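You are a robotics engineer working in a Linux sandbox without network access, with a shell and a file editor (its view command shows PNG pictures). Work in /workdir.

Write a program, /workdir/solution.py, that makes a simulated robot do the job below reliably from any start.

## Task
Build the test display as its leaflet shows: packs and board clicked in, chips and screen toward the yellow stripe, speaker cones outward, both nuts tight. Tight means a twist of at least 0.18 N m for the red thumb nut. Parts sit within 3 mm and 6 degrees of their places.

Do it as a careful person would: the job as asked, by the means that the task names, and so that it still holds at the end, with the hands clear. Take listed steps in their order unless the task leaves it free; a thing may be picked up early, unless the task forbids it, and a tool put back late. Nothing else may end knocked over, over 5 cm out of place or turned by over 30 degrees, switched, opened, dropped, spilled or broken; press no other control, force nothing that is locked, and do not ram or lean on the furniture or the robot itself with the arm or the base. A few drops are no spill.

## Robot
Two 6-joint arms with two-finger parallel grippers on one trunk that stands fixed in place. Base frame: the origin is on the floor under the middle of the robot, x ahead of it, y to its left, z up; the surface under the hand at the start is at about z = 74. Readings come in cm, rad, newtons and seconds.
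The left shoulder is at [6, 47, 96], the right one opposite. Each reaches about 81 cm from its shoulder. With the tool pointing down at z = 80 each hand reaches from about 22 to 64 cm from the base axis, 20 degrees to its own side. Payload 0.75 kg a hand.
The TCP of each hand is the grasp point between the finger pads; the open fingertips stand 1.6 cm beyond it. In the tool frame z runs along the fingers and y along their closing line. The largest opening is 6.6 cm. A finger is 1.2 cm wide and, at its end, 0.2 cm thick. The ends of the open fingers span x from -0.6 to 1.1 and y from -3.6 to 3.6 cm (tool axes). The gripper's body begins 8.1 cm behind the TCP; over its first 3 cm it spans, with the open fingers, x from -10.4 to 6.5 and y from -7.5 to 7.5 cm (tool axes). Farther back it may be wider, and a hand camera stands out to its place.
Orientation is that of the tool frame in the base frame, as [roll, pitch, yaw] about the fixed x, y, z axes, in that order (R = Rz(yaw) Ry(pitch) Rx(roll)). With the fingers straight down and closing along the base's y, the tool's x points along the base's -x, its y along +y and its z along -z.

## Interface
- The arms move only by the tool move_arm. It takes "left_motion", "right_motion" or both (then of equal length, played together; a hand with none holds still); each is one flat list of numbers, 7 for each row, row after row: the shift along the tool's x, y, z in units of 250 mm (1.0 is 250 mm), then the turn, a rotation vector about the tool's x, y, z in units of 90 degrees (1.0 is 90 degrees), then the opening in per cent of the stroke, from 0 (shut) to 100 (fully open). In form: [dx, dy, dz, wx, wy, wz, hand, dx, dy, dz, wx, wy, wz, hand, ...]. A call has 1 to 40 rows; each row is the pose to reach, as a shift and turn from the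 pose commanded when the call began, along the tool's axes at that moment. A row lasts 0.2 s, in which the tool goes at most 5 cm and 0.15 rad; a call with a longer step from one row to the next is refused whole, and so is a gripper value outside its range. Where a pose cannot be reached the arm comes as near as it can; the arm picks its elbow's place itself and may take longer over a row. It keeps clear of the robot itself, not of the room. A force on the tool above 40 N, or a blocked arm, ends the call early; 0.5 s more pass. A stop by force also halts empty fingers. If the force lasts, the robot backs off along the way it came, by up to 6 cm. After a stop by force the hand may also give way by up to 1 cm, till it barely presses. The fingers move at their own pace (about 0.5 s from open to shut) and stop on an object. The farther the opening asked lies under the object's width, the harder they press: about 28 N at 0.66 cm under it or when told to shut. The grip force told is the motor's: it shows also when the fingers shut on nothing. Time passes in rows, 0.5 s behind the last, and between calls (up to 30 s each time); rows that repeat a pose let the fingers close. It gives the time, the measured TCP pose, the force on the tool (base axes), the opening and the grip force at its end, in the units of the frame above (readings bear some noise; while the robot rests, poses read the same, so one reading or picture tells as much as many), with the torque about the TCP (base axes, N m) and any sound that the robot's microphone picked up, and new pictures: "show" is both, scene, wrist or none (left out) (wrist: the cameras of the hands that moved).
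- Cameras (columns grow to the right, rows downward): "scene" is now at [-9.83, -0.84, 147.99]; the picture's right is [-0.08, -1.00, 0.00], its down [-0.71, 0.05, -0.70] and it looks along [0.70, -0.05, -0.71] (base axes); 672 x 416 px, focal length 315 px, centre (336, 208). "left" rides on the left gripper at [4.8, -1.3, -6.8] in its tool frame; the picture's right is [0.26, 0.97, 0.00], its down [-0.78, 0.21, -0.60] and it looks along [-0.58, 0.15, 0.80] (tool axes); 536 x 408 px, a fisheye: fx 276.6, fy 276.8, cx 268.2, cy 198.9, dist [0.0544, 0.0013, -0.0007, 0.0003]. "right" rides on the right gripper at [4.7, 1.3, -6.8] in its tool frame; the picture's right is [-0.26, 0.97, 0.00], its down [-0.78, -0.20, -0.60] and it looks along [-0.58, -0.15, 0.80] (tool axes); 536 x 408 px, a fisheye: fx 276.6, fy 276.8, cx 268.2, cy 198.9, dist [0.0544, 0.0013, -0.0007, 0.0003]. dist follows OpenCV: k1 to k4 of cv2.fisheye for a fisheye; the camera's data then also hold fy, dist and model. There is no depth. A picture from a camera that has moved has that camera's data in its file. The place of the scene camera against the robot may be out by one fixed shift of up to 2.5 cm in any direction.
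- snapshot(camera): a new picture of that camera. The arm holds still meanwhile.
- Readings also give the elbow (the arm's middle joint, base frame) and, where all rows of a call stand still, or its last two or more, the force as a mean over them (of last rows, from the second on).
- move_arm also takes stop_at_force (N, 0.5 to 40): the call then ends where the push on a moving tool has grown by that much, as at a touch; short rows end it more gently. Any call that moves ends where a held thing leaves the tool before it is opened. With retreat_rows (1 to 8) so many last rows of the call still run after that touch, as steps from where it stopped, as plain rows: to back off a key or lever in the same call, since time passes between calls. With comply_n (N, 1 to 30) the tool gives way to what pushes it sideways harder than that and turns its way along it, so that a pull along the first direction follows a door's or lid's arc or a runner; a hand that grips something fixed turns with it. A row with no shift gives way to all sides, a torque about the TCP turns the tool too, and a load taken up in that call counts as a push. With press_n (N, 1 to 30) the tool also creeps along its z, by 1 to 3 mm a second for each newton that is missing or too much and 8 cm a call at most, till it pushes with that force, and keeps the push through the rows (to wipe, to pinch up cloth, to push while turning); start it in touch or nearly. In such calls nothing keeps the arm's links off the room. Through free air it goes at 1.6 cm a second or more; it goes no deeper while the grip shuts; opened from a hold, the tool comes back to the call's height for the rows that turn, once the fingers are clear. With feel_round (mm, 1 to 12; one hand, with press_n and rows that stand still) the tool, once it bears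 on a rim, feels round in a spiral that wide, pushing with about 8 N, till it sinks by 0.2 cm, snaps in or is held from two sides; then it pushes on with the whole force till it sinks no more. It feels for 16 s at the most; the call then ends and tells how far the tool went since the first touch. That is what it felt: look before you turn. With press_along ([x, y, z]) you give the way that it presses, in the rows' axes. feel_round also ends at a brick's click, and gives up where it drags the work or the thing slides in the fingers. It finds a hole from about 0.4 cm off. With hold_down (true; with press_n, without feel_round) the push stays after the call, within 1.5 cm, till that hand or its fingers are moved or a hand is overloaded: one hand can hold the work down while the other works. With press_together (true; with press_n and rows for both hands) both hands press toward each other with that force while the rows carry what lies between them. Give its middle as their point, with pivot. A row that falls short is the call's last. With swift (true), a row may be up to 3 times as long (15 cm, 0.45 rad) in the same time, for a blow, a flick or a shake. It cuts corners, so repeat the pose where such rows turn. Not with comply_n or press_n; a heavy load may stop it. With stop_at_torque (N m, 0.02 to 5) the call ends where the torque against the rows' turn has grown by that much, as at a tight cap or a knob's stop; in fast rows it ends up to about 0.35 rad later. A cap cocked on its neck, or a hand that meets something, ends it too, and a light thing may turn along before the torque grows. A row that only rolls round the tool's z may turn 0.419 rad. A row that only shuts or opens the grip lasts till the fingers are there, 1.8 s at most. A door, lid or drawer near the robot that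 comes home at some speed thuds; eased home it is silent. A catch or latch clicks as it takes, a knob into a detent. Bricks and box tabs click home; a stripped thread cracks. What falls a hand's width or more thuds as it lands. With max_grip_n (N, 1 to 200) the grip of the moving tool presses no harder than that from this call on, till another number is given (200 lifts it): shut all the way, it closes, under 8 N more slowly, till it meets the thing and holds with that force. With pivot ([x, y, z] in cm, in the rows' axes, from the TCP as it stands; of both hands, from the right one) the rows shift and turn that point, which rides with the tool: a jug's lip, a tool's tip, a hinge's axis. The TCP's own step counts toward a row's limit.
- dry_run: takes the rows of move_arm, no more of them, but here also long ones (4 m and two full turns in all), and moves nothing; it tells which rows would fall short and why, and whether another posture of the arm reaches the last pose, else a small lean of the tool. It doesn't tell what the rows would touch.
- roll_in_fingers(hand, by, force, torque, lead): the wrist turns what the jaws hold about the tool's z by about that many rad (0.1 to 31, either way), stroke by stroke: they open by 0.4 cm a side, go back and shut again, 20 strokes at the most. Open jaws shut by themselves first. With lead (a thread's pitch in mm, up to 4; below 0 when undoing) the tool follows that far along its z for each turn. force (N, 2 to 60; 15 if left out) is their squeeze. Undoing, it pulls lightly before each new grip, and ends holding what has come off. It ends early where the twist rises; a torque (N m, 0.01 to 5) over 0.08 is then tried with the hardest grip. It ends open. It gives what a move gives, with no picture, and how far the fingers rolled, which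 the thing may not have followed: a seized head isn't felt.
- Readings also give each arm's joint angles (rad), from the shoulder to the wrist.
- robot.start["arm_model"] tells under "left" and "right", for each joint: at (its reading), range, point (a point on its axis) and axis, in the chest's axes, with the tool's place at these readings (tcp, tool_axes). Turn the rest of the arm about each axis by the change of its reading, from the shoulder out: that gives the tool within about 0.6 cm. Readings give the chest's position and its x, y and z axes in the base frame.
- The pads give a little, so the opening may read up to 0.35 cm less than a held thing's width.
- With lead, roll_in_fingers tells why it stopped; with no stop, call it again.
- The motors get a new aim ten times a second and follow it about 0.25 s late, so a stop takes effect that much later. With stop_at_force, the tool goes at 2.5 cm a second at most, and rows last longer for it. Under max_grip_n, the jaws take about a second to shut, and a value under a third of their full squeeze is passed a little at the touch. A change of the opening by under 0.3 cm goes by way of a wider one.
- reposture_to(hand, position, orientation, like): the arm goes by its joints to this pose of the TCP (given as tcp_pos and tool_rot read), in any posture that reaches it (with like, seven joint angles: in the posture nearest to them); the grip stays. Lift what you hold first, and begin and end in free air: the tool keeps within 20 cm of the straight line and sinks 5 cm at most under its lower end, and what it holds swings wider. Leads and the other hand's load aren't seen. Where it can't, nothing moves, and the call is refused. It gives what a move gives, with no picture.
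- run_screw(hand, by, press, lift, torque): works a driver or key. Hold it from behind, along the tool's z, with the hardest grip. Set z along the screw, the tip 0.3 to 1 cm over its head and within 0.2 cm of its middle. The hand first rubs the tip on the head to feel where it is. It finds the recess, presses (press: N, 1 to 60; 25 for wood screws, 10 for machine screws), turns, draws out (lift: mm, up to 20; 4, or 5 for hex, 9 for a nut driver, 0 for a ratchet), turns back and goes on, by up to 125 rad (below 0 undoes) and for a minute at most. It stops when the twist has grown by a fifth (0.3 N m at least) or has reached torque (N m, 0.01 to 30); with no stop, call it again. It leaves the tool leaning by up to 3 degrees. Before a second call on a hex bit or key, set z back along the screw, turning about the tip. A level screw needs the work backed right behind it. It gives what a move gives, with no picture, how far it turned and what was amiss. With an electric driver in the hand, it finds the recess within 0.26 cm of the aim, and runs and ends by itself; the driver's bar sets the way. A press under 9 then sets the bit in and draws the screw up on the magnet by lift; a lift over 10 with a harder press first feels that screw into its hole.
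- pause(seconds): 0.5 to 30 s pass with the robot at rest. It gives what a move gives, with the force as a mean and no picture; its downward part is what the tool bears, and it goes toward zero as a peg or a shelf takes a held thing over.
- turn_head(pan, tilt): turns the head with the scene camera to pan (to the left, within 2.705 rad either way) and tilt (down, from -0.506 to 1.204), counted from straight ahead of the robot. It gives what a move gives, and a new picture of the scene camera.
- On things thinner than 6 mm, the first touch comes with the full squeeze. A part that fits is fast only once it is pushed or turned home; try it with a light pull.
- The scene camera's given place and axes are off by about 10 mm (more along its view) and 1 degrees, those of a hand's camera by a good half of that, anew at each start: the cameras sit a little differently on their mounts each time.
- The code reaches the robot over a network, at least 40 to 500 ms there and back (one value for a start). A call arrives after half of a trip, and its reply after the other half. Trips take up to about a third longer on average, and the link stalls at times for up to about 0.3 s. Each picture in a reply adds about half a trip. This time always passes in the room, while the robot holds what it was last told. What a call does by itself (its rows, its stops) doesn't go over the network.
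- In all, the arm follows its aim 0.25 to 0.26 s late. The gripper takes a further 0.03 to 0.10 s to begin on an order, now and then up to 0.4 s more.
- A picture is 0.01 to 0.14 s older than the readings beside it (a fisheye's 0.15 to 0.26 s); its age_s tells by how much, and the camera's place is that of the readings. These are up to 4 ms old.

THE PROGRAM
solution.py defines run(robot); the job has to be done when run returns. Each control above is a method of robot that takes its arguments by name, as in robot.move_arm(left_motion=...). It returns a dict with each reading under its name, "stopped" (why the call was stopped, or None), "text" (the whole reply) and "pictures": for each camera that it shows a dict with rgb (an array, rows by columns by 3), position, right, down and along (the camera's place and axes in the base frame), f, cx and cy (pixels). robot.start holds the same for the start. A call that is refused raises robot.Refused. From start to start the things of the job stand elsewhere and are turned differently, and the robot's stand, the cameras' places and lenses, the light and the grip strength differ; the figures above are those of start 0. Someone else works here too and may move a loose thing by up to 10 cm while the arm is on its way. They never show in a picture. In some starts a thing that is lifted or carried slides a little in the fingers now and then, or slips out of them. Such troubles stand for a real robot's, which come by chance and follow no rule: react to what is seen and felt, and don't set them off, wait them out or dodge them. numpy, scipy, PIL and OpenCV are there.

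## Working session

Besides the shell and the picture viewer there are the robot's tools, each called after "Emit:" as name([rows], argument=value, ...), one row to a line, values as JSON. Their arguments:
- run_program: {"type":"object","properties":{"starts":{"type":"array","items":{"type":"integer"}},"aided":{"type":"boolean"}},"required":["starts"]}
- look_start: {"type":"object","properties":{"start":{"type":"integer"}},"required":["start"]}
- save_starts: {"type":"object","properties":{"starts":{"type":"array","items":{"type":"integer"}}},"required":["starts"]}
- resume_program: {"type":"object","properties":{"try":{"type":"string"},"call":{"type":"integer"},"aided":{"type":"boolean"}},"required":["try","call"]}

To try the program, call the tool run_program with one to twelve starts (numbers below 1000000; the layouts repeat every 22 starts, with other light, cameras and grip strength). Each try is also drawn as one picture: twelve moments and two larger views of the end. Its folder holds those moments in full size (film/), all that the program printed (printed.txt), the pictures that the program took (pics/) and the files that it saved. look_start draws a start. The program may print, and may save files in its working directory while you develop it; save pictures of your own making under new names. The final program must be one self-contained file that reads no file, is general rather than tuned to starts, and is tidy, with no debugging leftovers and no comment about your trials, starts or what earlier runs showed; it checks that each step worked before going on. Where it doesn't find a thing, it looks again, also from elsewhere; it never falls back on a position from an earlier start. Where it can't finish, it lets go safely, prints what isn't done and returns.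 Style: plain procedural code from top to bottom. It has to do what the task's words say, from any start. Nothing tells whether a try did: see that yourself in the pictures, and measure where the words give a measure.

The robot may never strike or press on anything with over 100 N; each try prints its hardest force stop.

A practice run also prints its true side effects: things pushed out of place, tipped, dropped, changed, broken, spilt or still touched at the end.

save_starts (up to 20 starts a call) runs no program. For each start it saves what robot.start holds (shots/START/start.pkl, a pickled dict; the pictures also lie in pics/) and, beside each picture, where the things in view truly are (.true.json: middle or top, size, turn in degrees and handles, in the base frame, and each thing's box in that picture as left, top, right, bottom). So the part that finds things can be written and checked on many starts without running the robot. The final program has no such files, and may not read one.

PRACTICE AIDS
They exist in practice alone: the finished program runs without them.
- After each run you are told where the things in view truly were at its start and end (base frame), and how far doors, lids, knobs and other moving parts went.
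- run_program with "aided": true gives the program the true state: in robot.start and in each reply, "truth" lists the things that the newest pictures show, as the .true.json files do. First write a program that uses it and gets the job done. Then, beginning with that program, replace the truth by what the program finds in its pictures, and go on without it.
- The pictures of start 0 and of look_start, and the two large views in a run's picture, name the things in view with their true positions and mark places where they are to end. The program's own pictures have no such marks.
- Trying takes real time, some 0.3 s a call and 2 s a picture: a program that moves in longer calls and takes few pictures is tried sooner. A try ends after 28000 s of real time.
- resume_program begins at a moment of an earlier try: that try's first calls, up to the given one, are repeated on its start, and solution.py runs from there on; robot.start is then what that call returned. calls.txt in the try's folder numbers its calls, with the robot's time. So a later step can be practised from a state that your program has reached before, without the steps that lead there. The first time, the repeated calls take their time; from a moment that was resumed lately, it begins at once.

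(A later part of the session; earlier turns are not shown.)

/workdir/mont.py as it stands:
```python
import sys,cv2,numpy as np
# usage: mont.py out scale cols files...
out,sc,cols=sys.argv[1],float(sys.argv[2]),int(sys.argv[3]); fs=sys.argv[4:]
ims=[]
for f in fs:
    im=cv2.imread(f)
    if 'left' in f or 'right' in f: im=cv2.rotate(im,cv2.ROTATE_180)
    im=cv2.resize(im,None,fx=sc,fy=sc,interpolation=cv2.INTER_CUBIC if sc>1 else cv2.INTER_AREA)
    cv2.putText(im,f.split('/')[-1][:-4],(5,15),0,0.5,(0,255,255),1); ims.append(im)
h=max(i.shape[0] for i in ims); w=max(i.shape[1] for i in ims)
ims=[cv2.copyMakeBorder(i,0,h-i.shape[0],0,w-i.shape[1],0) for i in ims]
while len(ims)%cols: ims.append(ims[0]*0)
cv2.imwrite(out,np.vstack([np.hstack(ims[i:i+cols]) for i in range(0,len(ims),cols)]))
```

View /workdir/v/m.png

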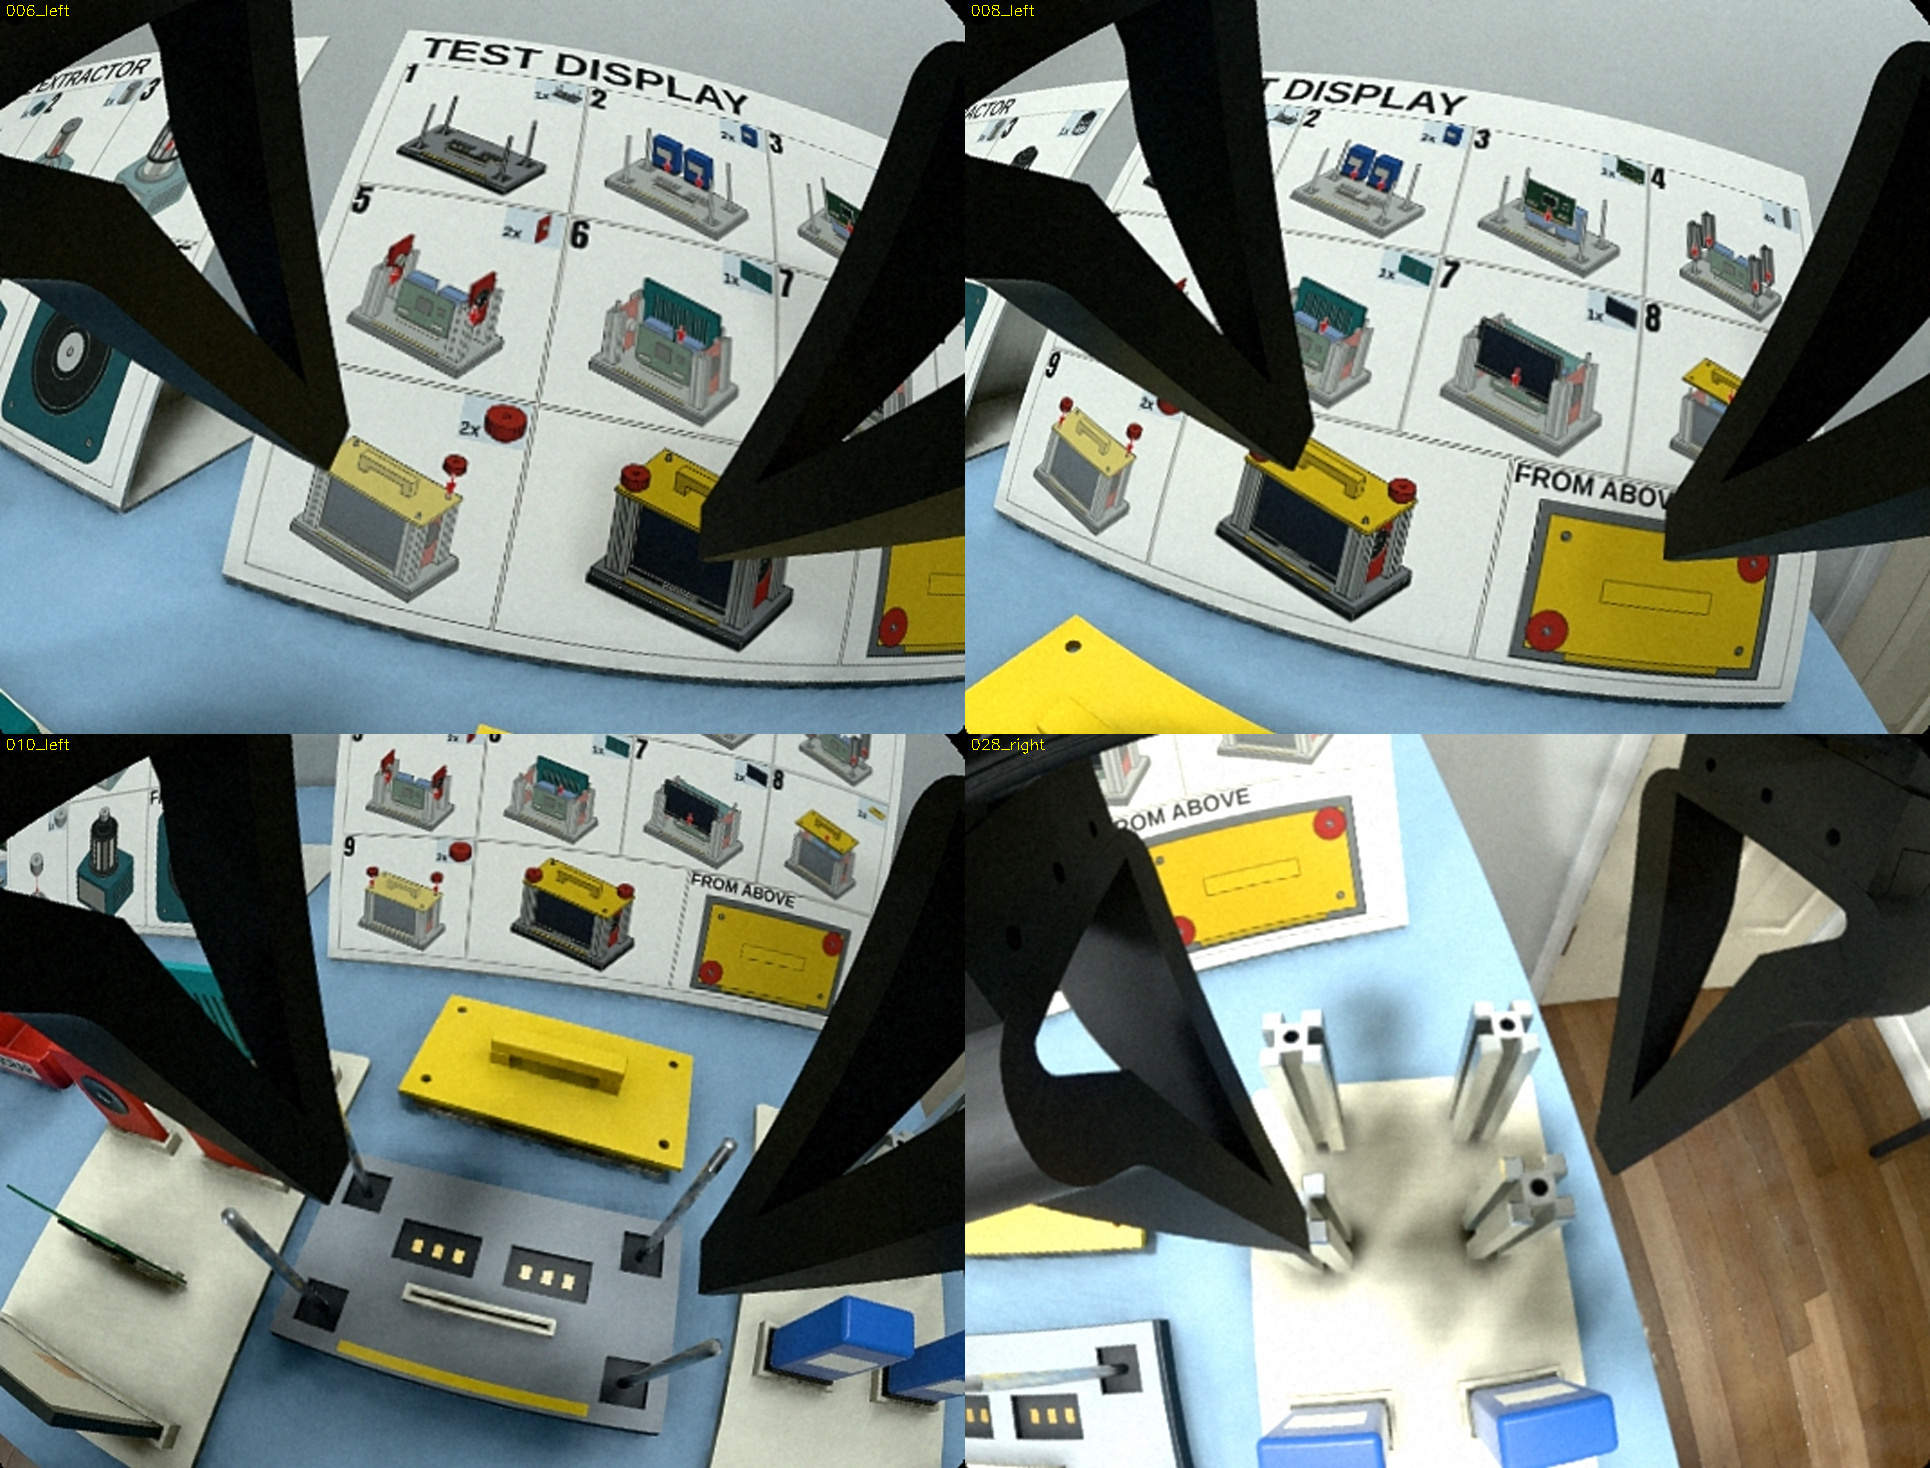

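View /workdir/runs/003_start0/film.png

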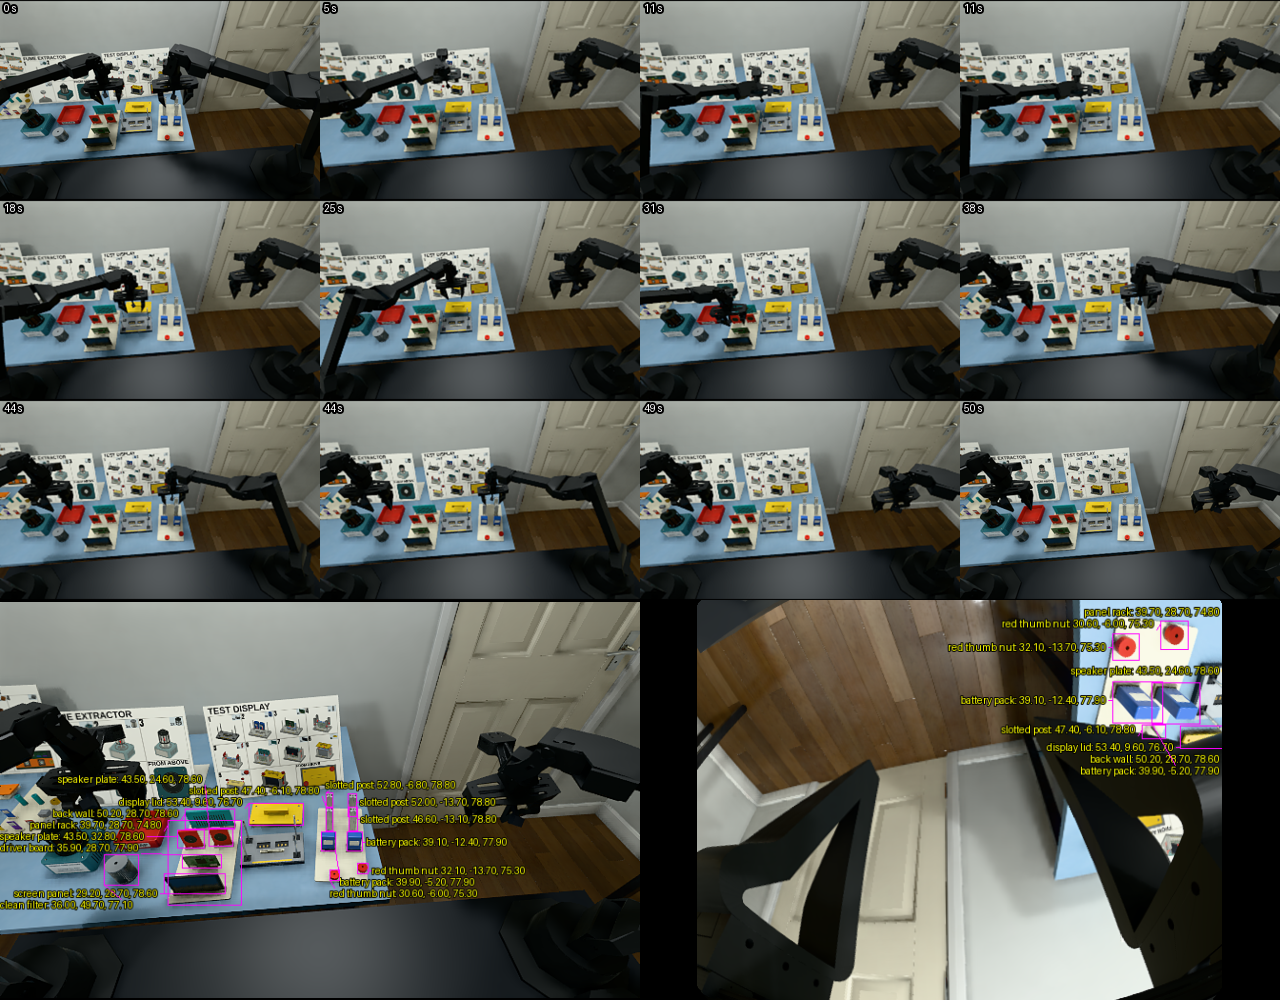

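```bash
mkdir -p /workdir/src /workdir/dev; cd /workdir
cat > src/a_geom.py <<'EOF'
"""Builds the test display: packs, board, posts, speaker plates, back wall, screen, lid, nuts."""
import itertools

import cv2
import numpy as np
from scipy.spatial.transform import Rotation

# ----------------------------------------------------------------------------------------------
# Poses: 4 x 4 matrices, lengths in cm, angles in rad
# ----------------------------------------------------------------------------------------------
DEG = np.pi / 180
EX, EY, EZ = np.eye(3)


def rot(vector):
    return cv2.Rodrigues(np.asarray(vector, float).reshape(3))[0]


def rotvec(R):
    return Rotation.from_matrix(R[:3, :3]).as_rotvec()


def pose(p=(0, 0, 0), R=None):
    T = np.eye(4)
    T[:3, 3] = p
    if R is not None:
        T[:3, :3] = R
    return T


def shift(x=0.0, y=0.0, z=0.0):
    return pose((x, y, z))


def turn(axis, angle):
    return pose(R=rot(np.asarray(axis, float) * angle))


def inv(T):
    return pose(-T[:3, :3].T @ T[:3, 3], T[:3, :3].T)


def apply(T, points):
    return np.asarray(points, float) @ T[:3, :3].T + T[:3, 3]


def nudge(T, step):
    """T shifted by step[:3] and turned by step[3:] about its own origin, both in the outer axes."""
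    return pose(T[:3, 3] + step[:3], rot(step[3:]) @ T[:3, :3])


def gap(A, B):
    """The step that nudges A to B."""
    return np.r_[B[:3, 3] - A[:3, 3], rotvec(B[:3, :3] @ A[:3, :3].T)]


def blend(A, B, share):
    return nudge(A, gap(A, B) * share)


def norm(v):
    return float(np.linalg.norm(v))


def unit(v):
    v = np.asarray(v, float)
    return v / np.maximum(np.linalg.norm(v, axis=-1, keepdims=True), 1e-12)


def wrap(angle, period=2 * np.pi):
    return (angle + period / 2) % period - period / 2


def heading(T):
    """The turn of a pose about the vertical, read from its y axis."""
    return float(np.arctan2(-T[0, 1], T[1, 1]))


def lean(T):
    return float(np.arccos(np.clip(T[2, 2], -1, 1)))


# ----------------------------------------------------------------------------------------------
# Arm kinematics. Joints: waist, shoulder, elbow, forearm roll, wrist pitch, wrist roll
# ----------------------------------------------------------------------------------------------
HANDS = ("left", "right")
SIDE = {"left": -1.0, "right": 1.0}
SHOULDER = {"left": np.array([6.01, 47.0, 96.01]), "right": np.array([6.01, -47.0, 96.01])}
UPPER_ARM, FOREARM, HAND_LENGTH, ELBOW_BEND = 30.58, 30.0, 19.97, 0.196
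JOINT_LOW = np.array([-3.05, -1.81, 0.035, -3.05, -1.83, -3.05])
JOINT_HIGH = np.array([3.05, 1.22, 3.10, 3.05, 2.19, 3.05])
DOWN = np.diag([-1.0, 1.0, -1.0])


def forward(hand, q):
    """The tool's pose at joint angles q, and each joint's point and axis."""
    s = SIDE[hand]
    R0 = rot(EZ * s * q[0])
    elbow = SHOULDER[hand] + R0 @ rot(EY * (q[1] + ELBOW_BEND)) @ EZ * UPPER_ARM
    R2 = R0 @ rot(EY * (q[1] + q[2]))
    wrist = elbow + R2[:, 2] * FOREARM
    R3 = R2 @ rot(EZ * s * q[3])
    R = R3 @ rot(EY * q[4]) @ rot(EZ * s * q[5])
    points = np.array([SHOULDER[hand], SHOULDER[hand], elbow, wrist, wrist, wrist])
    axes = np.array([s * EZ, R0[:, 1], R0[:, 1], s * R2[:, 2], R3[:, 1], s * R[:, 2]])
    return pose(wrist + R[:, 2] * HAND_LENGTH, R), points, axes


def jacobian(hand, q):
    T, points, axes = forward(hand, q)
    return np.vstack([np.cross(axes, T[:3, 3] - points).T, axes.T])


def stretch(hand, T):
    """The distance from the shoulder to the wrist."""
    return norm(T[:3, 3] - T[:3, 2] * HAND_LENGTH - SHOULDER[hand])


def inverse(hand, T):
    """Joint angles for a tool pose, elbow up; out of reach the arm is given stretched."""
    s = SIDE[hand]
    w = T[:3, 3] - T[:3, 2] * HAND_LENGTH - SHOULDER[hand]
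    azimuth, d = np.arctan2(w[1], w[0]), norm(w)
    bend = np.arccos(np.clip((d * d - UPPER_ARM ** 2 - FOREARM ** 2) / (2 * UPPER_ARM * FOREARM), -1, 1))
    upper = np.arctan2(np.hypot(w[0], w[1]), w[2]) - np.arctan2(FOREARM * np.sin(bend),
                                                                UPPER_ARM + FOREARM * np.cos(bend))
    M = (rot(EZ * azimuth) @ rot(EY * (upper + bend))).T @ T[:3, :3]
    return np.array([s * azimuth, upper - ELBOW_BEND, bend + ELBOW_BEND, s * np.arctan2(M[1, 2], M[0, 2]),
                     np.arccos(np.clip(M[2, 2], -1, 1)), s * np.arctan2(M[2, 1], -M[2, 0])])


def read_pose(reply, hand):
    return pose(reply[hand + "_tcp_pos"], Rotation.from_euler("xyz", reply[hand + "_tool_rot"]).as_matrix())

EOF
cat > dev/rec.py <<'EOF'
import pickle,time,sys,numpy as np
sys.path.insert(0,'/workdir/src')
from a_geom import *
class Rec:
    def __init__(s,robot):
        s.r=robot; s.log=[('start',{},robot.start,None)]; s.last=robot.start
        s.cmd={h:read_pose(robot.start,h) for h in HANDS}; s.op={h:100 for h in HANDS}
    def call(s,name,tag=None,**kw):
        r=getattr(s.r,name)(**kw); s.log.append((name,kw,r,dict(tag=tag,cmd={h:T.copy() for h,T in s.cmd.items()})))
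        if 'clock' in r and 'left_tcp_pos' in r: s.last=r
        return r
    def go(s,h,T,op=None,show=None,hold=2,step=3,tag=None,**kw):
        if op is not None: s.op[h]=op
        D=inv(s.cmd[h])@T; d=D[:3,3]; w=rotvec(D)
        n=int(max(1,np.ceil(norm(d)/step),np.ceil(norm(w)/.13)))
        rows=[]
        for i in range(1,n+1): rows+=list(d*i/n/25)+list(w*i/n/(np.pi/2))+[s.op[h]]
        rows+=rows[-7:]*hold
        kw[h+'_motion']=[float(x) for x in rows]
        kw['show']=show or 'none'
        s.cmd[h]=T.copy()
        return s.call('move_arm',tag=tag,**kw)
    def save(s): pickle.dump(s.log,open('log.pkl','wb'))
def tool(p,yaw=0,tilt=0,roll=0):
    return pose(p,rot(EZ*yaw*DEG)@rot(EY*-tilt*DEG)@rot(EX*roll*DEG)@DOWN)
EOF
python3 - <<'EOF'
import sys,pickle; sys.path.insert(0,'src')
from a_geom import *
for s in range(0,24,4):
    d=pickle.load(open(f'shots/{s}/start.pkl','rb'))
    for h in HANDS:
        q=np.delete(d['arm_model'][h]['at'],2); T=read_pose(d,h)
        print(s,h,np.round(gap(forward(h,q)[0],T),3),np.round(inverse(h,T)-q,4))
EOF
cat > solution.py <<'EOF'
import sys; sys.path.insert(0,'/workdir/dev')
from rec import *
def run(robot):
    R=Rec(robot); t=time.time()
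    R.go('right',tool([30,-35,105]))
    h='left'
    for T0 in (tool([40,10,92]),tool([42,0,90],-90,25)):
        R.call('reposture_to',hand=h,position=list(T0[:3,3]),orientation=list(Rotation.from_matrix(T0[:3,:3]).as_euler('xyz'))); R.cmd[h]=T0
        print(R.last['text'])
        q0=inverse(h,T0)
        for j in range(6):
            a=[.003,.004,.006,.008,.006,.008][j]
            for k in [1,2,3,4,5,6,4,2,1,0,-1,-2,-3,-4,-6,-4,-2,0]:
                q=q0.copy(); q[j]+=a*k
                R.go(h,forward(h,q)[0],tag=('joint',j,k),hold=2)
    print(time.time()-t)
    print(robot.dry_run(left_motion=[0,0,0.1,0,0,0,100, -2,0,0,0,0,0,100]))
    R.save()
EOF
```

```text
0 left [-0.009 -0.014  0.003  0.001 -0.001 -0.   ] [ 0.0009 -0.     -0.0001 -0.0011 -0.0001  0.001 ]
0 right [ 0.006 -0.005 -0.01  -0.    -0.001 -0.002] [ 0.0003 -0.0005  0.001  -0.0011 -0.001   0.0021]
4 left [-0.017  0.02   0.007  0.001 -0.001  0.001] [ 0.0005 -0.0007  0.0007 -0.0011  0.0002  0.0014]
4 right [ 0.006  0.022 -0.01   0.    -0.001 -0.   ] [ 0.0006  0.0001  0.0002 -0.0012 -0.0012  0.001 ]
8 left [ 0.011  0.012 -0.002 -0.001 -0.001  0.   ] [-0.0003 -0.001   0.0015 -0.0002 -0.0018  0.0001]
8 right [ 0.031  0.003 -0.013  0.    -0.002 -0.   ] [-0.0001  0.      0.0004 -0.0007 -0.0018  0.0004]
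12 left [ 0.004 -0.005  0.01  -0.    -0.001  0.   ] [ 0.0003 -0.0003  0.0001 -0.0006 -0.0005  0.0007]
12 right [ 0.006 -0.004 -0.016 -0.001 -0.001 -0.001] [ 0.0005  0.0003  0.0001 -0.0014  0.      0.0016]
16 left [ 0.003 -0.002 -0.02  -0.001 -0.001 -0.   ] [-0.     -0.0008  0.0021 -0.     -0.0022 -0.0001]
16 right [-0.021  0.002 -0.02  -0.    -0.001 -0.001] [ 0.0005 -0.0011  0.0021 -0.0005 -0.0019  0.0019]
20 left [-0.009  0.014 -0.017 -0.    -0.     0.001] [ 0.0001 -0.0012  0.0026 -0.0002 -0.0017  0.0009]
20 right [ 0.004 -0.009 -0.011 -0.    -0.001 -0.002] [-0.     -0.0008  0.0015 -0.0005 -0.002   0.0016]
```

Emit:
run_program(starts=[0], aided=true)

```text
start 0: the program ran to its end; ended at 278 s after 220 calls; force stops 0; side effects: none; picture: runs/004_start0/film.png
truly, at the start (base frame, cm): screen panel middle [29.2, 28.7, 78.6], turned -90.0 degrees; back wall middle [50.2, 28.7, 78.6], turned -90.0 degrees; display lid middle [53.4, 9.6, 76.7], turned -94.0 degrees; slotted post middle [47.4, -6.1, 78.8], turned -96.0 degrees; slotted post middle [46.6, -13.1, 78.8], turned -96.0 degrees; slotted post middle [52.8, -6.8, 78.8], turned -96.0 degrees; slotted post middle [52.0, -13.7, 78.8], turned -96.0 degrees; speaker plate middle [43.5, 32.8, 78.6], turned -90.0 degrees; speaker plate middle [43.5, 24.6, 78.6], turned -90.0 degrees; driver board middle [35.9, 28.7, 77.9], turned -90.0 degrees; battery pack middle [39.9, -5.2, 77.9], turned -96.0 degrees; red thumb nut middle [30.6, -6.0, 75.3], turned -165.0 degrees; battery pack middle [39.1, -12.4, 77.9], turned -96.0 degrees; red thumb nut middle [32.1, -13.7, 75.3], turned -157.0 degrees; display base middle [40.5, 10.5, 79.8], turned -90.0 degrees; panel rack middle [39.7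, 28.7, 74.8], turned -90.0 degrees
truly, at the end (base frame, cm): screen panel middle [29.2, 28.7, 78.6], turned -90.0 degrees; back wall middle [50.2, 28.7, 78.6], turned -90.0 degrees; display lid middle [53.4, 9.6, 76.7], turned -94.0 degrees; slotted post middle [47.4, -6.1, 78.8], turned -96.0 degrees; slotted post middle [46.6, -13.1, 78.8], turned -96.0 degrees; slotted post middle [52.8, -6.8, 78.8], turned -96.0 degrees; slotted post middle [52.0, -13.7, 78.8], turned -96.0 degrees; speaker plate middle [43.5, 32.8, 78.6], turned -90.0 degrees; speaker plate middle [43.5, 24.6, 78.6], turned -90.0 degrees; driver board middle [35.9, 28.7, 77.9], turned -90.0 degrees; battery pack middle [39.9, -5.2, 77.9], turned -96.0 degrees; red thumb nut middle [30.6, -6.0, 75.3], turned -165.0 degrees; battery pack middle [39.1, -12.4, 77.9], turned -96.0 degrees; red thumb nut middle [32.1, -13.7, 75.3], turned -157.0 degrees; post board middle [42.0, -9.1, 75.2], turned -96.0 degrees; display base middle [40.5, 10.5, 79.8], turned -90.0 degrees
opped': None, 'text': 'left hand would fall short: row 2 (row 2: the arm is stretched; short by 41.7 cm and 0.0 rad; no clear posture reaches the last pose from here)', 'left hand would fall short': 'row 2 (row 2: the arm is stretched; short by 41.7 cm and 0.0 rad; no clear posture reaches the last pose from here)', 'truth': [{'name': 'screen panel', 'centre': [29.2, 28.7, 78.6], 'size': [12.5, 0.5, 7.9], 'yaw': -90.0, 'tilt': 0, 'foot_top_z': [74.6, 82.5]}, {'name': 'back wall', 'centre': [50.2, 28.7, 78.6], 'size': [12.5, 0.5, 7.9], 'yaw': -90.0, 'tilt': 0, 'foot_top_z': [74.6, 82.5]}, {'name': 'display lid', 'centre': [53.4, 9.6, 76.7], 'size': [16.0, 8.4, 2.4], 'yaw': -94.0, 'tilt': 0, 'foot_top_z': [75.5, 77.9]}, {'name':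 'slotted post', 'centre': [47.4, -6.1, 78.8], 'size': [2.0, 2.0, 8.5], 'yaw': -96.0, 'tilt': 0, 'foot_top_z': [74.6, 83.1]}, {'name': 'slotted post', 'centre': [46.6, -13.1, 78.8], 'size': [2.0, 2.0, 8.5], 'yaw': -96.0, 'tilt': 0, 'foot_top_z': [74.6, 83.1]}, {'name': 'slotted post', 'centre': [52.8, -6.8, 78.8], 'size': [2.0, 2.0, 8.5], 'yaw': -96.0, 'tilt': 0, 'foot_top_z': [74.6, 83.1]}, {'name': 'slotted post', 'centre': [52.0, -13.7, 78.8], 'size': [2.0, 2.0, 8.5], 'yaw': -96.0, 'tilt': 0, 'foot_top_z': [74.6, 83.1]}, {'name': 'speaker plate', 'centre': [43.5, 32.8, 78.6], 'size': [4.9, 1.2, 7.9], 'yaw': -90.0, 'tilt': 0, 'foot_top_z': [74.6, 82.5]}, {'name': 'speaker plate', 'centre': [43.5, 24.6, 78.6], 'size': [4.9, 1.2, 7.9], 'yaw': -90.0, 'tilt': 0, 'foot_top_z': [74.6, 82.5]}, {'name': 'driver board', 'centre': [35.9, 28.7, 77.9], 'size': [8.4, 0.4, 6.4], 'yaw': -90.0, 'tilt': 3, 'foot_top_z': [74.7, 81.1]}, {'name': 'battery pack', 'centre': [39.9, -5.2, 77.9], 'size': [3.8, 2.0, 6.6], 'yaw': -96.0, 'tilt': 0, 'foot_top_z': [74.6, 81.2]}, {'name': 'red thumb nut', 'centre': [30.6, -6.0, 75.3], 'size': [2.6, 2.6, 1.5], 'yaw': -165.0, 'tilt': 0, 'foot_top_z': [74.6, 76.1]}, {'name': 'battery pack', 'centre': [39.1, -12.4, 77.9], 'size': [3.8, 2.0, 6.6], 'yaw': -96.0, 'tilt': 0, 'foot_top_z': [74.6, 81.2]}, {'name': 'red thumb nut', 'centre': [32.1, -13.7, 75.3], 'size': [2.6, 2.6, 1.5], 'yaw': -157.0, 'tilt': 0, 'foot_top_z': [74.6, 76.1]}, {'name': 'post board', 'centre': [42.0, -9.1, 75.2], 'size': [14.0, 26.0, 2.4], 'yaw': -96.0, 'tilt': 0, 'foot_top_z': [74.0, 76.4]}, {'name': 'display base', 'centre': [40.5, 10.5, 79.8], 'size': [17.6, 10.0, 11.6], 'yaw': -90.0, 'tilt': 0, 'foot_top_z': [74.0, 85.6]}], 'pictures': {}}
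```

```bash
cd /workdir; tail -2 runs/004_start0/printed.txt | cut -c1-100; python3 - <<'EOF'
import sys,pickle; sys.path.insert(0,'src')
from a_geom import *
np.set_printoptions(precision=1,suppress=True,linewidth=200)
L=pickle.load(open('runs/004_start0/log.pkl','rb'))
h='left'
cur=None;rows={}
n=0
for name,kw,r,m in L[1:]:
    if name=='reposture_to': n+=1
    if m['tag']:
        _,j,k=m['tag']
        qc=inverse(h,m['cmd'][h]); q=inverse(h,read_pose(r,h))
        J=jacobian(h,q); tau=J[:3].T@np.array(r['left_mean force'])/100+J[3:].T@np.array(r['left_torque'])
        rows.setdefault((n,j),[]).append((qc[j],q[j],tau[j],r['left_joint angles'][j+(j>1)]))
for k,v in rows.items():
    v=np.array(v); q0=v[9,0]
    print(k,'cmd ',(v[:,0]-q0)*1000); print('       read',(v[:,1]-q0)*1000); print('       tau*10',v[:,2]*10,'kp',-np.polyfit(v[:,0]-v[:,1],v[:,2],1)[0].round(1))
EOF
```

```text
186.3353991508484
{'stopped': None, 'text': 'left hand would fall short: row 2 (row 2: the arm is stretched; short by 
(1, 0) cmd  [  3.   6.   9.  12.  15.  18.  12.   6.   3.   0.  -3.  -6.  -9. -12. -18. -12.  -6.   0.]
       read [  3.2   2.8   4.3   6.7  12.4  14.6  14.4   3.6   3.9   3.8   2.   -1.8  -7.6 -10.7 -17.3 -16.4  -7.2  -2.5]
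       tau*10 [ 2.4 -0.4 -0.8 -2.5 -0.8 -1.6  2.5  0.   0.   1.3  1.5  0.6  2.1 -0.   0.9  0.6 -2.9  0.2] kp 30.3
(1, 1) cmd  [  4.   8.  12.  16.  20.  24.  16.   8.   4.   0.  -4.  -8. -12. -16. -24. -16.  -8.   0.]
       read [12.4 15.9 22.5 22.6 26.5 28.4 29.4 29.2 29.6 28.9 28.4 24.9 22.7 23.5 12.6 11.7 10.7 12.1]
       tau*10 [ 10.1   4.1  -3.3  -6.   -7.1 -11.2   8.2   7.9  -2.8  13.4  14.4  11.7   7.4  14.2   4.   -1.1   4.4   6.2] kp 39.3
(1, 2) cmd  [  6.  12.  18.  24.  30.  36.  24.  12.   6.   0.  -6. -12. -18. -24. -36. -24. -12.   0.]
       read [  6.6  17.6  26.6  28.6  35.9  42.5  42.3  25.6  12.8  11.2   9.9  -0.3  -0.6 -10.7 -25.6 -19.9   0.2  14.1]
       tau*10 [ -9.2 -16.6 -16.5 -14.8 -12.1 -14.3  22.5  27.3  21.4  27.9   0.4  27.    3.2  25.7  26.3 -19.  -20.3  -7.4] kp 193.6
(1, 3) cmd  [  8.  16.  24.  32.  40.  48.  32.  16.   8.   0.  -8. -16. -24. -32. -48. -32. -16.   0.]
       read [  5.   15.9  16.5  27.7  34.9  43.6  34.1  16.5   9.2   1.2  -4.7 -10.5 -20.6 -27.9 -44.6 -35.8 -17.7  -5.4]
       tau*10 [-1.1 -1.5 -2.  -1.4 -0.9 -0.5  1.3  1.   0.5  0.8  0.5  0.8  0.6  0.7  0.3 -1.  -1.3 -1.8] kp 23.6
(1, 4) cmd  [  6.  12.  18.  24.  30.  36.  24.  12.   6.   0.  -6. -12. -18. -24. -36. -24. -12.   0.]
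       read [  2.5   6.9  15.5  25.3  25.3  30.5  30.9  22.2   9.3  10.6  -4.6  -3.9 -20.4 -20.2 -31.8 -29.5 -13.2  -5.9]
       tau*10 [-7.9  6.4  3.8  8.9  1.8  0.6 10.3 13.9 -2.9 15.7 -8.3 14.1 -9.7  2.3 11.  -1.9  4.6 -1.8] kp 94.6
(1, 5) cmd  [  8.  16.  24.  32.  40.  48.  32.  16.   8.   0.  -8. -16. -24. -32. -48. -32. -16.   0.]
       read [  1.8  15.2  19.   28.3  34.1  38.7  32.8  18.1  11.2   5.4  -5.6 -14.1 -24.2 -30.9 -47.2 -38.3 -22.   -8.3]
       tau*10 [ 0.  -0.1  0.  -0.4 -0.5 -0.1  0.1 -0.2  0.2  0.2  0.3 -0.2  0.1  0.1  0.3 -0.3 -0.2  0. ] kp 2.7
(2, 0) cmd  [  3.   6.   9.  12.  15.  18.  12.   6.   3.   0.  -3.  -6.  -9. -12. -18. -12.  -6.   0.]
       read [  3.3   6.2   8.6  11.5  15.8  16.8  16.9   8.3   6.4   4.2  -0.9  -4.2  -7.3 -12.4 -17.4 -13.9  -8.9  -3.5]
       tau*10 [ 4.2  5.7  6.8  6.6  7.1 -3.8  3.1  4.  -1.1  0.5 -0.1 -2.1  2.   2.7 -0.4 -6.5 -1.1  2.7] kp 15.6
(2, 1) cmd  [  4.   8.  12.  16.  20.  24.  16.   8.   4.   0.  -4.  -8. -12. -16. -24. -16.  -8.   0.]
       read [12.9 13.1 17.2 17.6 22.5 27.1 26.9 27.1 27.5 27.1 26.9 26.2 25.6 23.7 11.   9.4  9.6 10.6]
       tau*10 [  4.8  -0.8   0.9 -13.9 -15.2  -6.6   7.7  -4.4   8.9  15.   21.5   8.4   8.   21.2   2.2  15.   11.4   5.2] kp 57.3
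(2, 2) cmd  [  6.  12.  18.  24.  30.  36.  24.  12.   6.   0.  -6. -12. -18. -24. -36. -24. -12.   0.]
       read [  4.9  16.1  20.   30.5  31.7  42.6  29.5  22.    9.5   1.2  -7.2 -14.  -16.  -23.9 -23.5 -17.9  -2.6   3.1]
       tau*10 [ 18.5 -19.1 -11.8 -19.   -4.4 -18.4  32.9  20.2  32.8  24.2  23.6   9.   18.2  10.    7.2 -19.9 -21.7 -17.3] kp -140.5
(2, 3) cmd  [  8.  16.  24.  32.  40.  48.  32.  16.   8.   0.  -8. -16. -24. -32. -48. -32. -16.   0.]
       read [ -0.7  10.5  22.7  23.2  33.8  45.3  32.8  19.2   9.5  -3.6  -4.9 -11.7 -24.9 -36.5 -50.8 -43.1 -19.1  -7.2]
       tau*10 [-0.7  0.4  0.6 -0.1 -0.5  0.6  1.4  1.6 -0.7 -1.2  1.6 -1.4 -0.8  0.1  0.2 -1.3 -0.5 -0.3] kp 8.5
(2, 4) cmd  [  6.  12.  18.  24.  30.  36.  24.  12.   6.   0.  -6. -12. -18. -24. -36. -24. -12.   0.]
       read [  2.3   8.2  13.8  19.3  19.3  27.2  27.1  18.1   7.    6.7  -6.7  -2.7 -16.2 -17.1 -29.  -24.2 -15.9  -6.7]
       tau*10 [  4.9  -8.5   0.6  11.5 -12.6   2.8  16.5   7.3   0.6  -1.9   0.5  18.4  -9.8 -10.9   0.3  -1.3   1.5   7.7] kp 30.4
(2, 5) cmd  [  8.  16.  24.  32.  40.  48.  32.  16.   8.   0.  -8. -16. -24. -32. -48. -32. -16.   0.]
       read [  0.9  12.6  20.9  31.7  38.3  47.5  39.4  17.4  11.6   5.   -1.5  -7.2 -16.3 -29.6 -49.2 -34.7 -15.5   0.2]
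       tau*10 [ 0.2 -0.8  0.4  0.3  0.5  0.2  0.2  0.5  0.4  0.6 -0.4  0.8  0.4  0.2  0.4  0.   0.2  0.3] kp 2.4
```

```bash
cd /workdir
cat > solution.py <<'EOF'
import sys; sys.path.insert(0,'/workdir/dev')
from rec import *
def run(robot):
    R=Rec(robot); t=time.time()
    tr={x['name']:np.array(x['centre']) for x in robot.start['truth']}
    b=tr['display base']; rng=np.random.default_rng(int(b[1]*10+1000))
    park={'left':tool([28,38,105],-20),'right':tool([28,-38,105],20)}
    for h in HANDS: R.go(h,park[h])
    R.call('turn_head',pan=float(np.arctan2(b[1],b[0]+10)),tilt=0.95)
    for h in HANDS:
        for op in (100,75,50,25,10,0): R.go(h,park[h],op=op,show='wrist',hold=5,tag='open')
        n=0; R.op[h]=100
        while n<16:
            yaw=rng.choice([0,0,SIDE[h]*90,SIDE[h]*90,SIDE[h]*45,-SIDE[h]*45,SIDE[h]*135])+rng.normal()*8; tilt=rng.uniform(-30,35); 
            T=tool([0,0,0],yaw,tilt,rng.normal()*6)
            look=T[:3,:3]@unit([-.42,-.1*SIDE[h],.9]); cam=T[:3,:3]@np.array([4.8,SIDE[h]*1.3,-6.8])
            z=rng.uniform(90,97)
            if look[2]>-.55: continue
            k=(z+cam[2]-76)/-look[2]
            T[:3,3]=np.array([b[0],b[1],76])-look*k-cam
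            if stretch(h,T)>59.5 or np.any(inverse(h,T)>JOINT_HIGH-.1) or np.any(inverse(h,T)<JOINT_LOW+.1) or abs(inverse(h,T)[3])>1.4: continue
            q0,q1=inverse(h,R.cmd[h]),inverse(h,T)
            if abs(q1[5]-q0[5])>2.6: continue
            r=R.go(h,T,show='wrist',tag='base',hold=3); n+=1
            if norm(gap(read_pose(r,h),T)[:3])>2.5: print('short',r['text']); R.call('reposture_to',hand=h,position=list(T[:3,3]),orientation=list(Rotation.from_matrix(T[:3,:3]).as_euler('xyz')))
        R.go(h,blend(R.cmd[h],park[h],.5)); R.go(h,park[h])
    print(time.time()-t,t)
    R.save()
EOF
```

```text
(no output)
```

Emit:
run_program(starts=[1,2,11], aided=true)

```text
start 1: the program ran to its end; ended at 152 s after 51 calls; force stops 0; side effects: none; picture: runs/005_start1/film.png
truly, at the start (base frame, cm): screen panel middle [31.6, 23.0, 78.6], turned -93.0 degrees; back wall middle [52.6, 21.8, 78.6], turned -93.0 degrees; display lid middle [56.3, -1.8, 76.7], turned -113.0 degrees; slotted post middle [51.9, -16.8, 78.8], turned -88.0 degrees; slotted post middle [52.2, -23.8, 78.8], turned -88.0 degrees; slotted post middle [57.4, -16.6, 78.8], turned -88.0 degrees; slotted post middle [57.7, -23.6, 78.8], turned -88.0 degrees; speaker plate middle [46.1, 26.2, 78.6], turned -93.0 degrees; speaker plate middle [45.7, 18.1, 78.6], turned -93.0 degrees; driver board middle [38.3, 22.6, 77.9], turned -93.0 degrees; battery pack middle [44.4, -16.9, 77.9], turned -88.0 degrees; red thumb nut middle [38.3, -19.3, 75.3], turned -13.0 degrees; battery pack middle [44.7, -24.1, 77.9], turned -88.0 degrees; red thumb nut middle [39.2, -26.3, 75.3], turned -139.0 degrees; display base middle [40.5, 0.5, 79.8], turned -90.0 degrees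; post board middle [47.1, -20.4, 75.2], turned -88.0 degrees
truly, at the end (base frame, cm): screen panel middle [31.6, 23.0, 78.6], turned -93.0 degrees; back wall middle [52.6, 21.8, 78.6], turned -93.0 degrees; display lid middle [56.3, -1.8, 76.7], turned -113.0 degrees; slotted post middle [51.9, -16.8, 78.8], turned -88.0 degrees; slotted post middle [52.2, -23.8, 78.8], turned -88.0 degrees; slotted post middle [57.4, -16.6, 78.8], turned -88.0 degrees; slotted post middle [57.7, -23.6, 78.8], turned -88.0 degrees; speaker plate middle [46.1, 26.2, 78.6], turned -93.0 degrees; speaker plate middle [45.7, 18.1, 78.6], turned -93.0 degrees; driver board middle [38.3, 22.6, 77.9], turned -93.0 degrees; battery pack middle [44.4, -16.9, 77.9], turned -88.0 degrees; red thumb nut middle [38.3, -19.3, 75.3], turned -13.0 degrees; battery pack middle [44.7, -24.1, 77.9], turned -88.0 degrees; red thumb nut middle [39.2, -26.3, 75.3], turned -139.0 degrees; hood nut middle [43.5, 54.2, 88.9], turned -90.0 degrees; clean filter middle [36.0, 39.7, 77.1], turned 90.0 degrees
167.89618396759033 1798040927.2702076

start 2: the program ran to its end; ended at 134 s after 51 calls; force stops 0; side effects: none; picture: runs/005_start2/film.png
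truly, at the start (base frame, cm): screen panel middle [30.6, 19.4, 78.6], turned -92.0 degrees; back wall middle [51.6, 18.8, 78.6], turned -92.0 degrees; display lid middle [56.5, 0.5, 76.7], turned -78.0 degrees; slotted post middle [53.1, -15.2, 78.8], turned -85.0 degrees; slotted post middle [53.8, -22.1, 78.8], turned -85.0 degrees; slotted post middle [58.6, -14.7, 78.8], turned -85.0 degrees; slotted post middle [59.3, -21.6, 78.8], turned -85.0 degrees; speaker plate middle [45.1, 23.1, 78.6], turned -92.0 degrees; speaker plate middle [44.9, 14.9, 78.6], turned -92.0 degrees; driver board middle [37.4, 19.2, 77.9], turned -92.0 degrees; battery pack middle [45.6, -15.8, 77.9], turned -85.0 degrees; red thumb nut middle [39.0, -15.3, 75.3], turned 102.0 degrees; battery pack middle [46.3, -23.0, 77.9], turned -85.0 degrees; red thumb nut middle [39.3, -23.5, 75.3], turned 95.0 degrees; display base middle [40.5, 0.5, 79.8], turned -90.0 degrees; panel rack middle [41.1, 19.1, 74.8], turned -92.0 degrees
truly, at the end (base frame, cm): screen panel middle [30.6, 19.4, 78.6], turned -92.0 degrees; back wall middle [51.6, 18.8, 78.6], turned -92.0 degrees; display lid middle [56.5, 0.5, 76.7], turned -78.0 degrees; slotted post middle [53.1, -15.2, 78.8], turned -85.0 degrees; slotted post middle [53.8, -22.1, 78.8], turned -85.0 degrees; slotted post middle [58.6, -14.7, 78.8], turned -85.0 degrees; slotted post middle [59.3, -21.6, 78.8], turned -85.0 degrees; speaker plate middle [45.1, 23.1, 78.6], turned -92.0 degrees; speaker plate middle [44.9, 14.9, 78.6], turned -92.0 degrees; driver board middle [37.4, 19.2, 77.9], turned -92.0 degrees; battery pack middle [45.6, -15.8, 77.9], turned -85.0 degrees; red thumb nut middle [39.0, -15.3, 75.3], turned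 102.0 degrees; battery pack middle [46.3, -23.0, 77.9], turned -85.0 degrees; red thumb nut middle [39.3, -23.5, 75.3], turned 95.0 degrees; clean filter middle [36.0, 39.7, 77.1], turned 90.0 degrees; filter hood middle [43.5, 54.2, 84.0], turned 90.0 degrees
159.4594099521637 1798040927.2234592

start 11: the program ran to its end; ended at 137 s after 51 calls; force stops 0; side effects: none; picture: runs/005_start11/film.png
truly, at the start (base frame, cm): screen panel middle [30.9, 18.0, 78.6], turned -95.0 degrees; back wall middle [51.8, 16.3, 78.6], turned -95.0 degrees; display lid middle [51.9, -6.5, 76.7], turned -82.0 degrees; slotted post middle [49.5, -20.2, 78.8], turned -89.0 degrees; slotted post middle [49.7, -27.2, 78.8], turned -89.0 degrees; slotted post middle [55.0, -20.1, 78.8], turned -89.0 degrees; slotted post middle [55.1, -27.1, 78.8], turned -89.0 degrees; speaker plate middle [45.6, 20.9, 78.6], turned -95.0 degrees; speaker plate middle [44.9, 12.7, 78.6], turned -95.0 degrees; driver board middle [37.6, 17.5, 77.9], turned -95.0 degrees; battery pack middle [42.0, -20.3, 77.9], turned -89.0 degrees; red thumb nut middle [32.8, -22.0, 75.3], turned -15.0 degrees; battery pack middle [42.2, -27.5, 77.9], turned -89.0 degrees; red thumb nut middle [37.8, -29.4, 75.3], turned 109.0 degrees; display base middle [35.5, -4.5, 79.8], turned -90.0 degrees; panel rack middle [41.4, 17.1, 74.8], turned -95.0 degrees
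truly, at the end (base frame, cm): screen panel middle [30.9, 18.0, 78.6], turned -95.0 degrees; back wall middle [51.8, 16.3, 78.6], turned -95.0 degrees; display lid middle [51.9, -6.5, 76.7], turned -82.0 degrees; slotted post middle [49.5, -20.2, 78.8], turned -89.0 degrees; slotted post middle [49.7, -27.2, 78.8], turned -89.0 degrees; slotted post middle [55.0, -20.1, 78.8], turned -89.0 degrees; slotted post middle [55.1, -27.1, 78.8], turned -89.0 degrees; speaker plate middle [45.6, 20.9, 78.6], turned -95.0 degrees; speaker plate middle [44.9, 12.7, 78.6], turned -95.0 degrees; driver board middle [37.6, 17.5, 77.9], turned -95.0 degrees; battery pack middle [42.0, -20.3, 77.9], turned -89.0 degrees; red thumb nut middle [32.8, -22.0, 75.3], turned -15.0 degrees; battery pack middle [42.2, -27.5, 77.9], turned -89.0 degrees; red thumb nut middle [37.8, -29.4, 75.3], turned 109.0 degrees; hood nut middle [38.5, 49.2, 88.9], turned -90.0 degrees; filter hood middle [38.5, 49.2, 84.0], turned 90.0 degrees
162.13058280944824 1798040927.455683
```

```bash
cd /workdir; tail -n 3 runs/00[5-7]*/printed.txt | cut -c1-200
```

```text
==> runs/005_start1/printed.txt <==
167.89618396759033 1798040927.2702076

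==> runs/005_start11/printed.txt <==
162.13058280944824 1798040927.455683

==> runs/005_start2/printed.txt <==
159.4594099521637 1798040927.2234592
```

```bash
cd /workdir
P=runs/005_start11/pics; ls $P | grep png | tr '\n' ' '; python3 mont.py v/m.png 0.62 6 $(ls $P/*left.png | tail -n +2 | head -18) $(ls $P/*right.png | tail -n 12)
```

```text
000_left.png 000_right.png 000_scene.png 004_scene.png 005_left.png 006_left.png 007_left.png 009_left.png 010_left.png 011_left.png 013_left.png 014_left.png 016_left.png 017_left.png 019_left.png 020_left.png 022_left.png 023_left.png 024_left.png 026_left.png 027_left.png 029_left.png 030_left.png 032_left.png 033_left.png 035_left.png 039_right.png 040_right.png 041_right.png 043_right.png 044_right.png 045_right.png 047_right.png 048_right.png 050_right.png 051_right.png 053_right.png 054_right.png 056_right.png 057_right.png 059_right.png 060_right.png 061_right.png 063_right.png 064_right.png 066_right.png 067_right.png 068_right.png 
```

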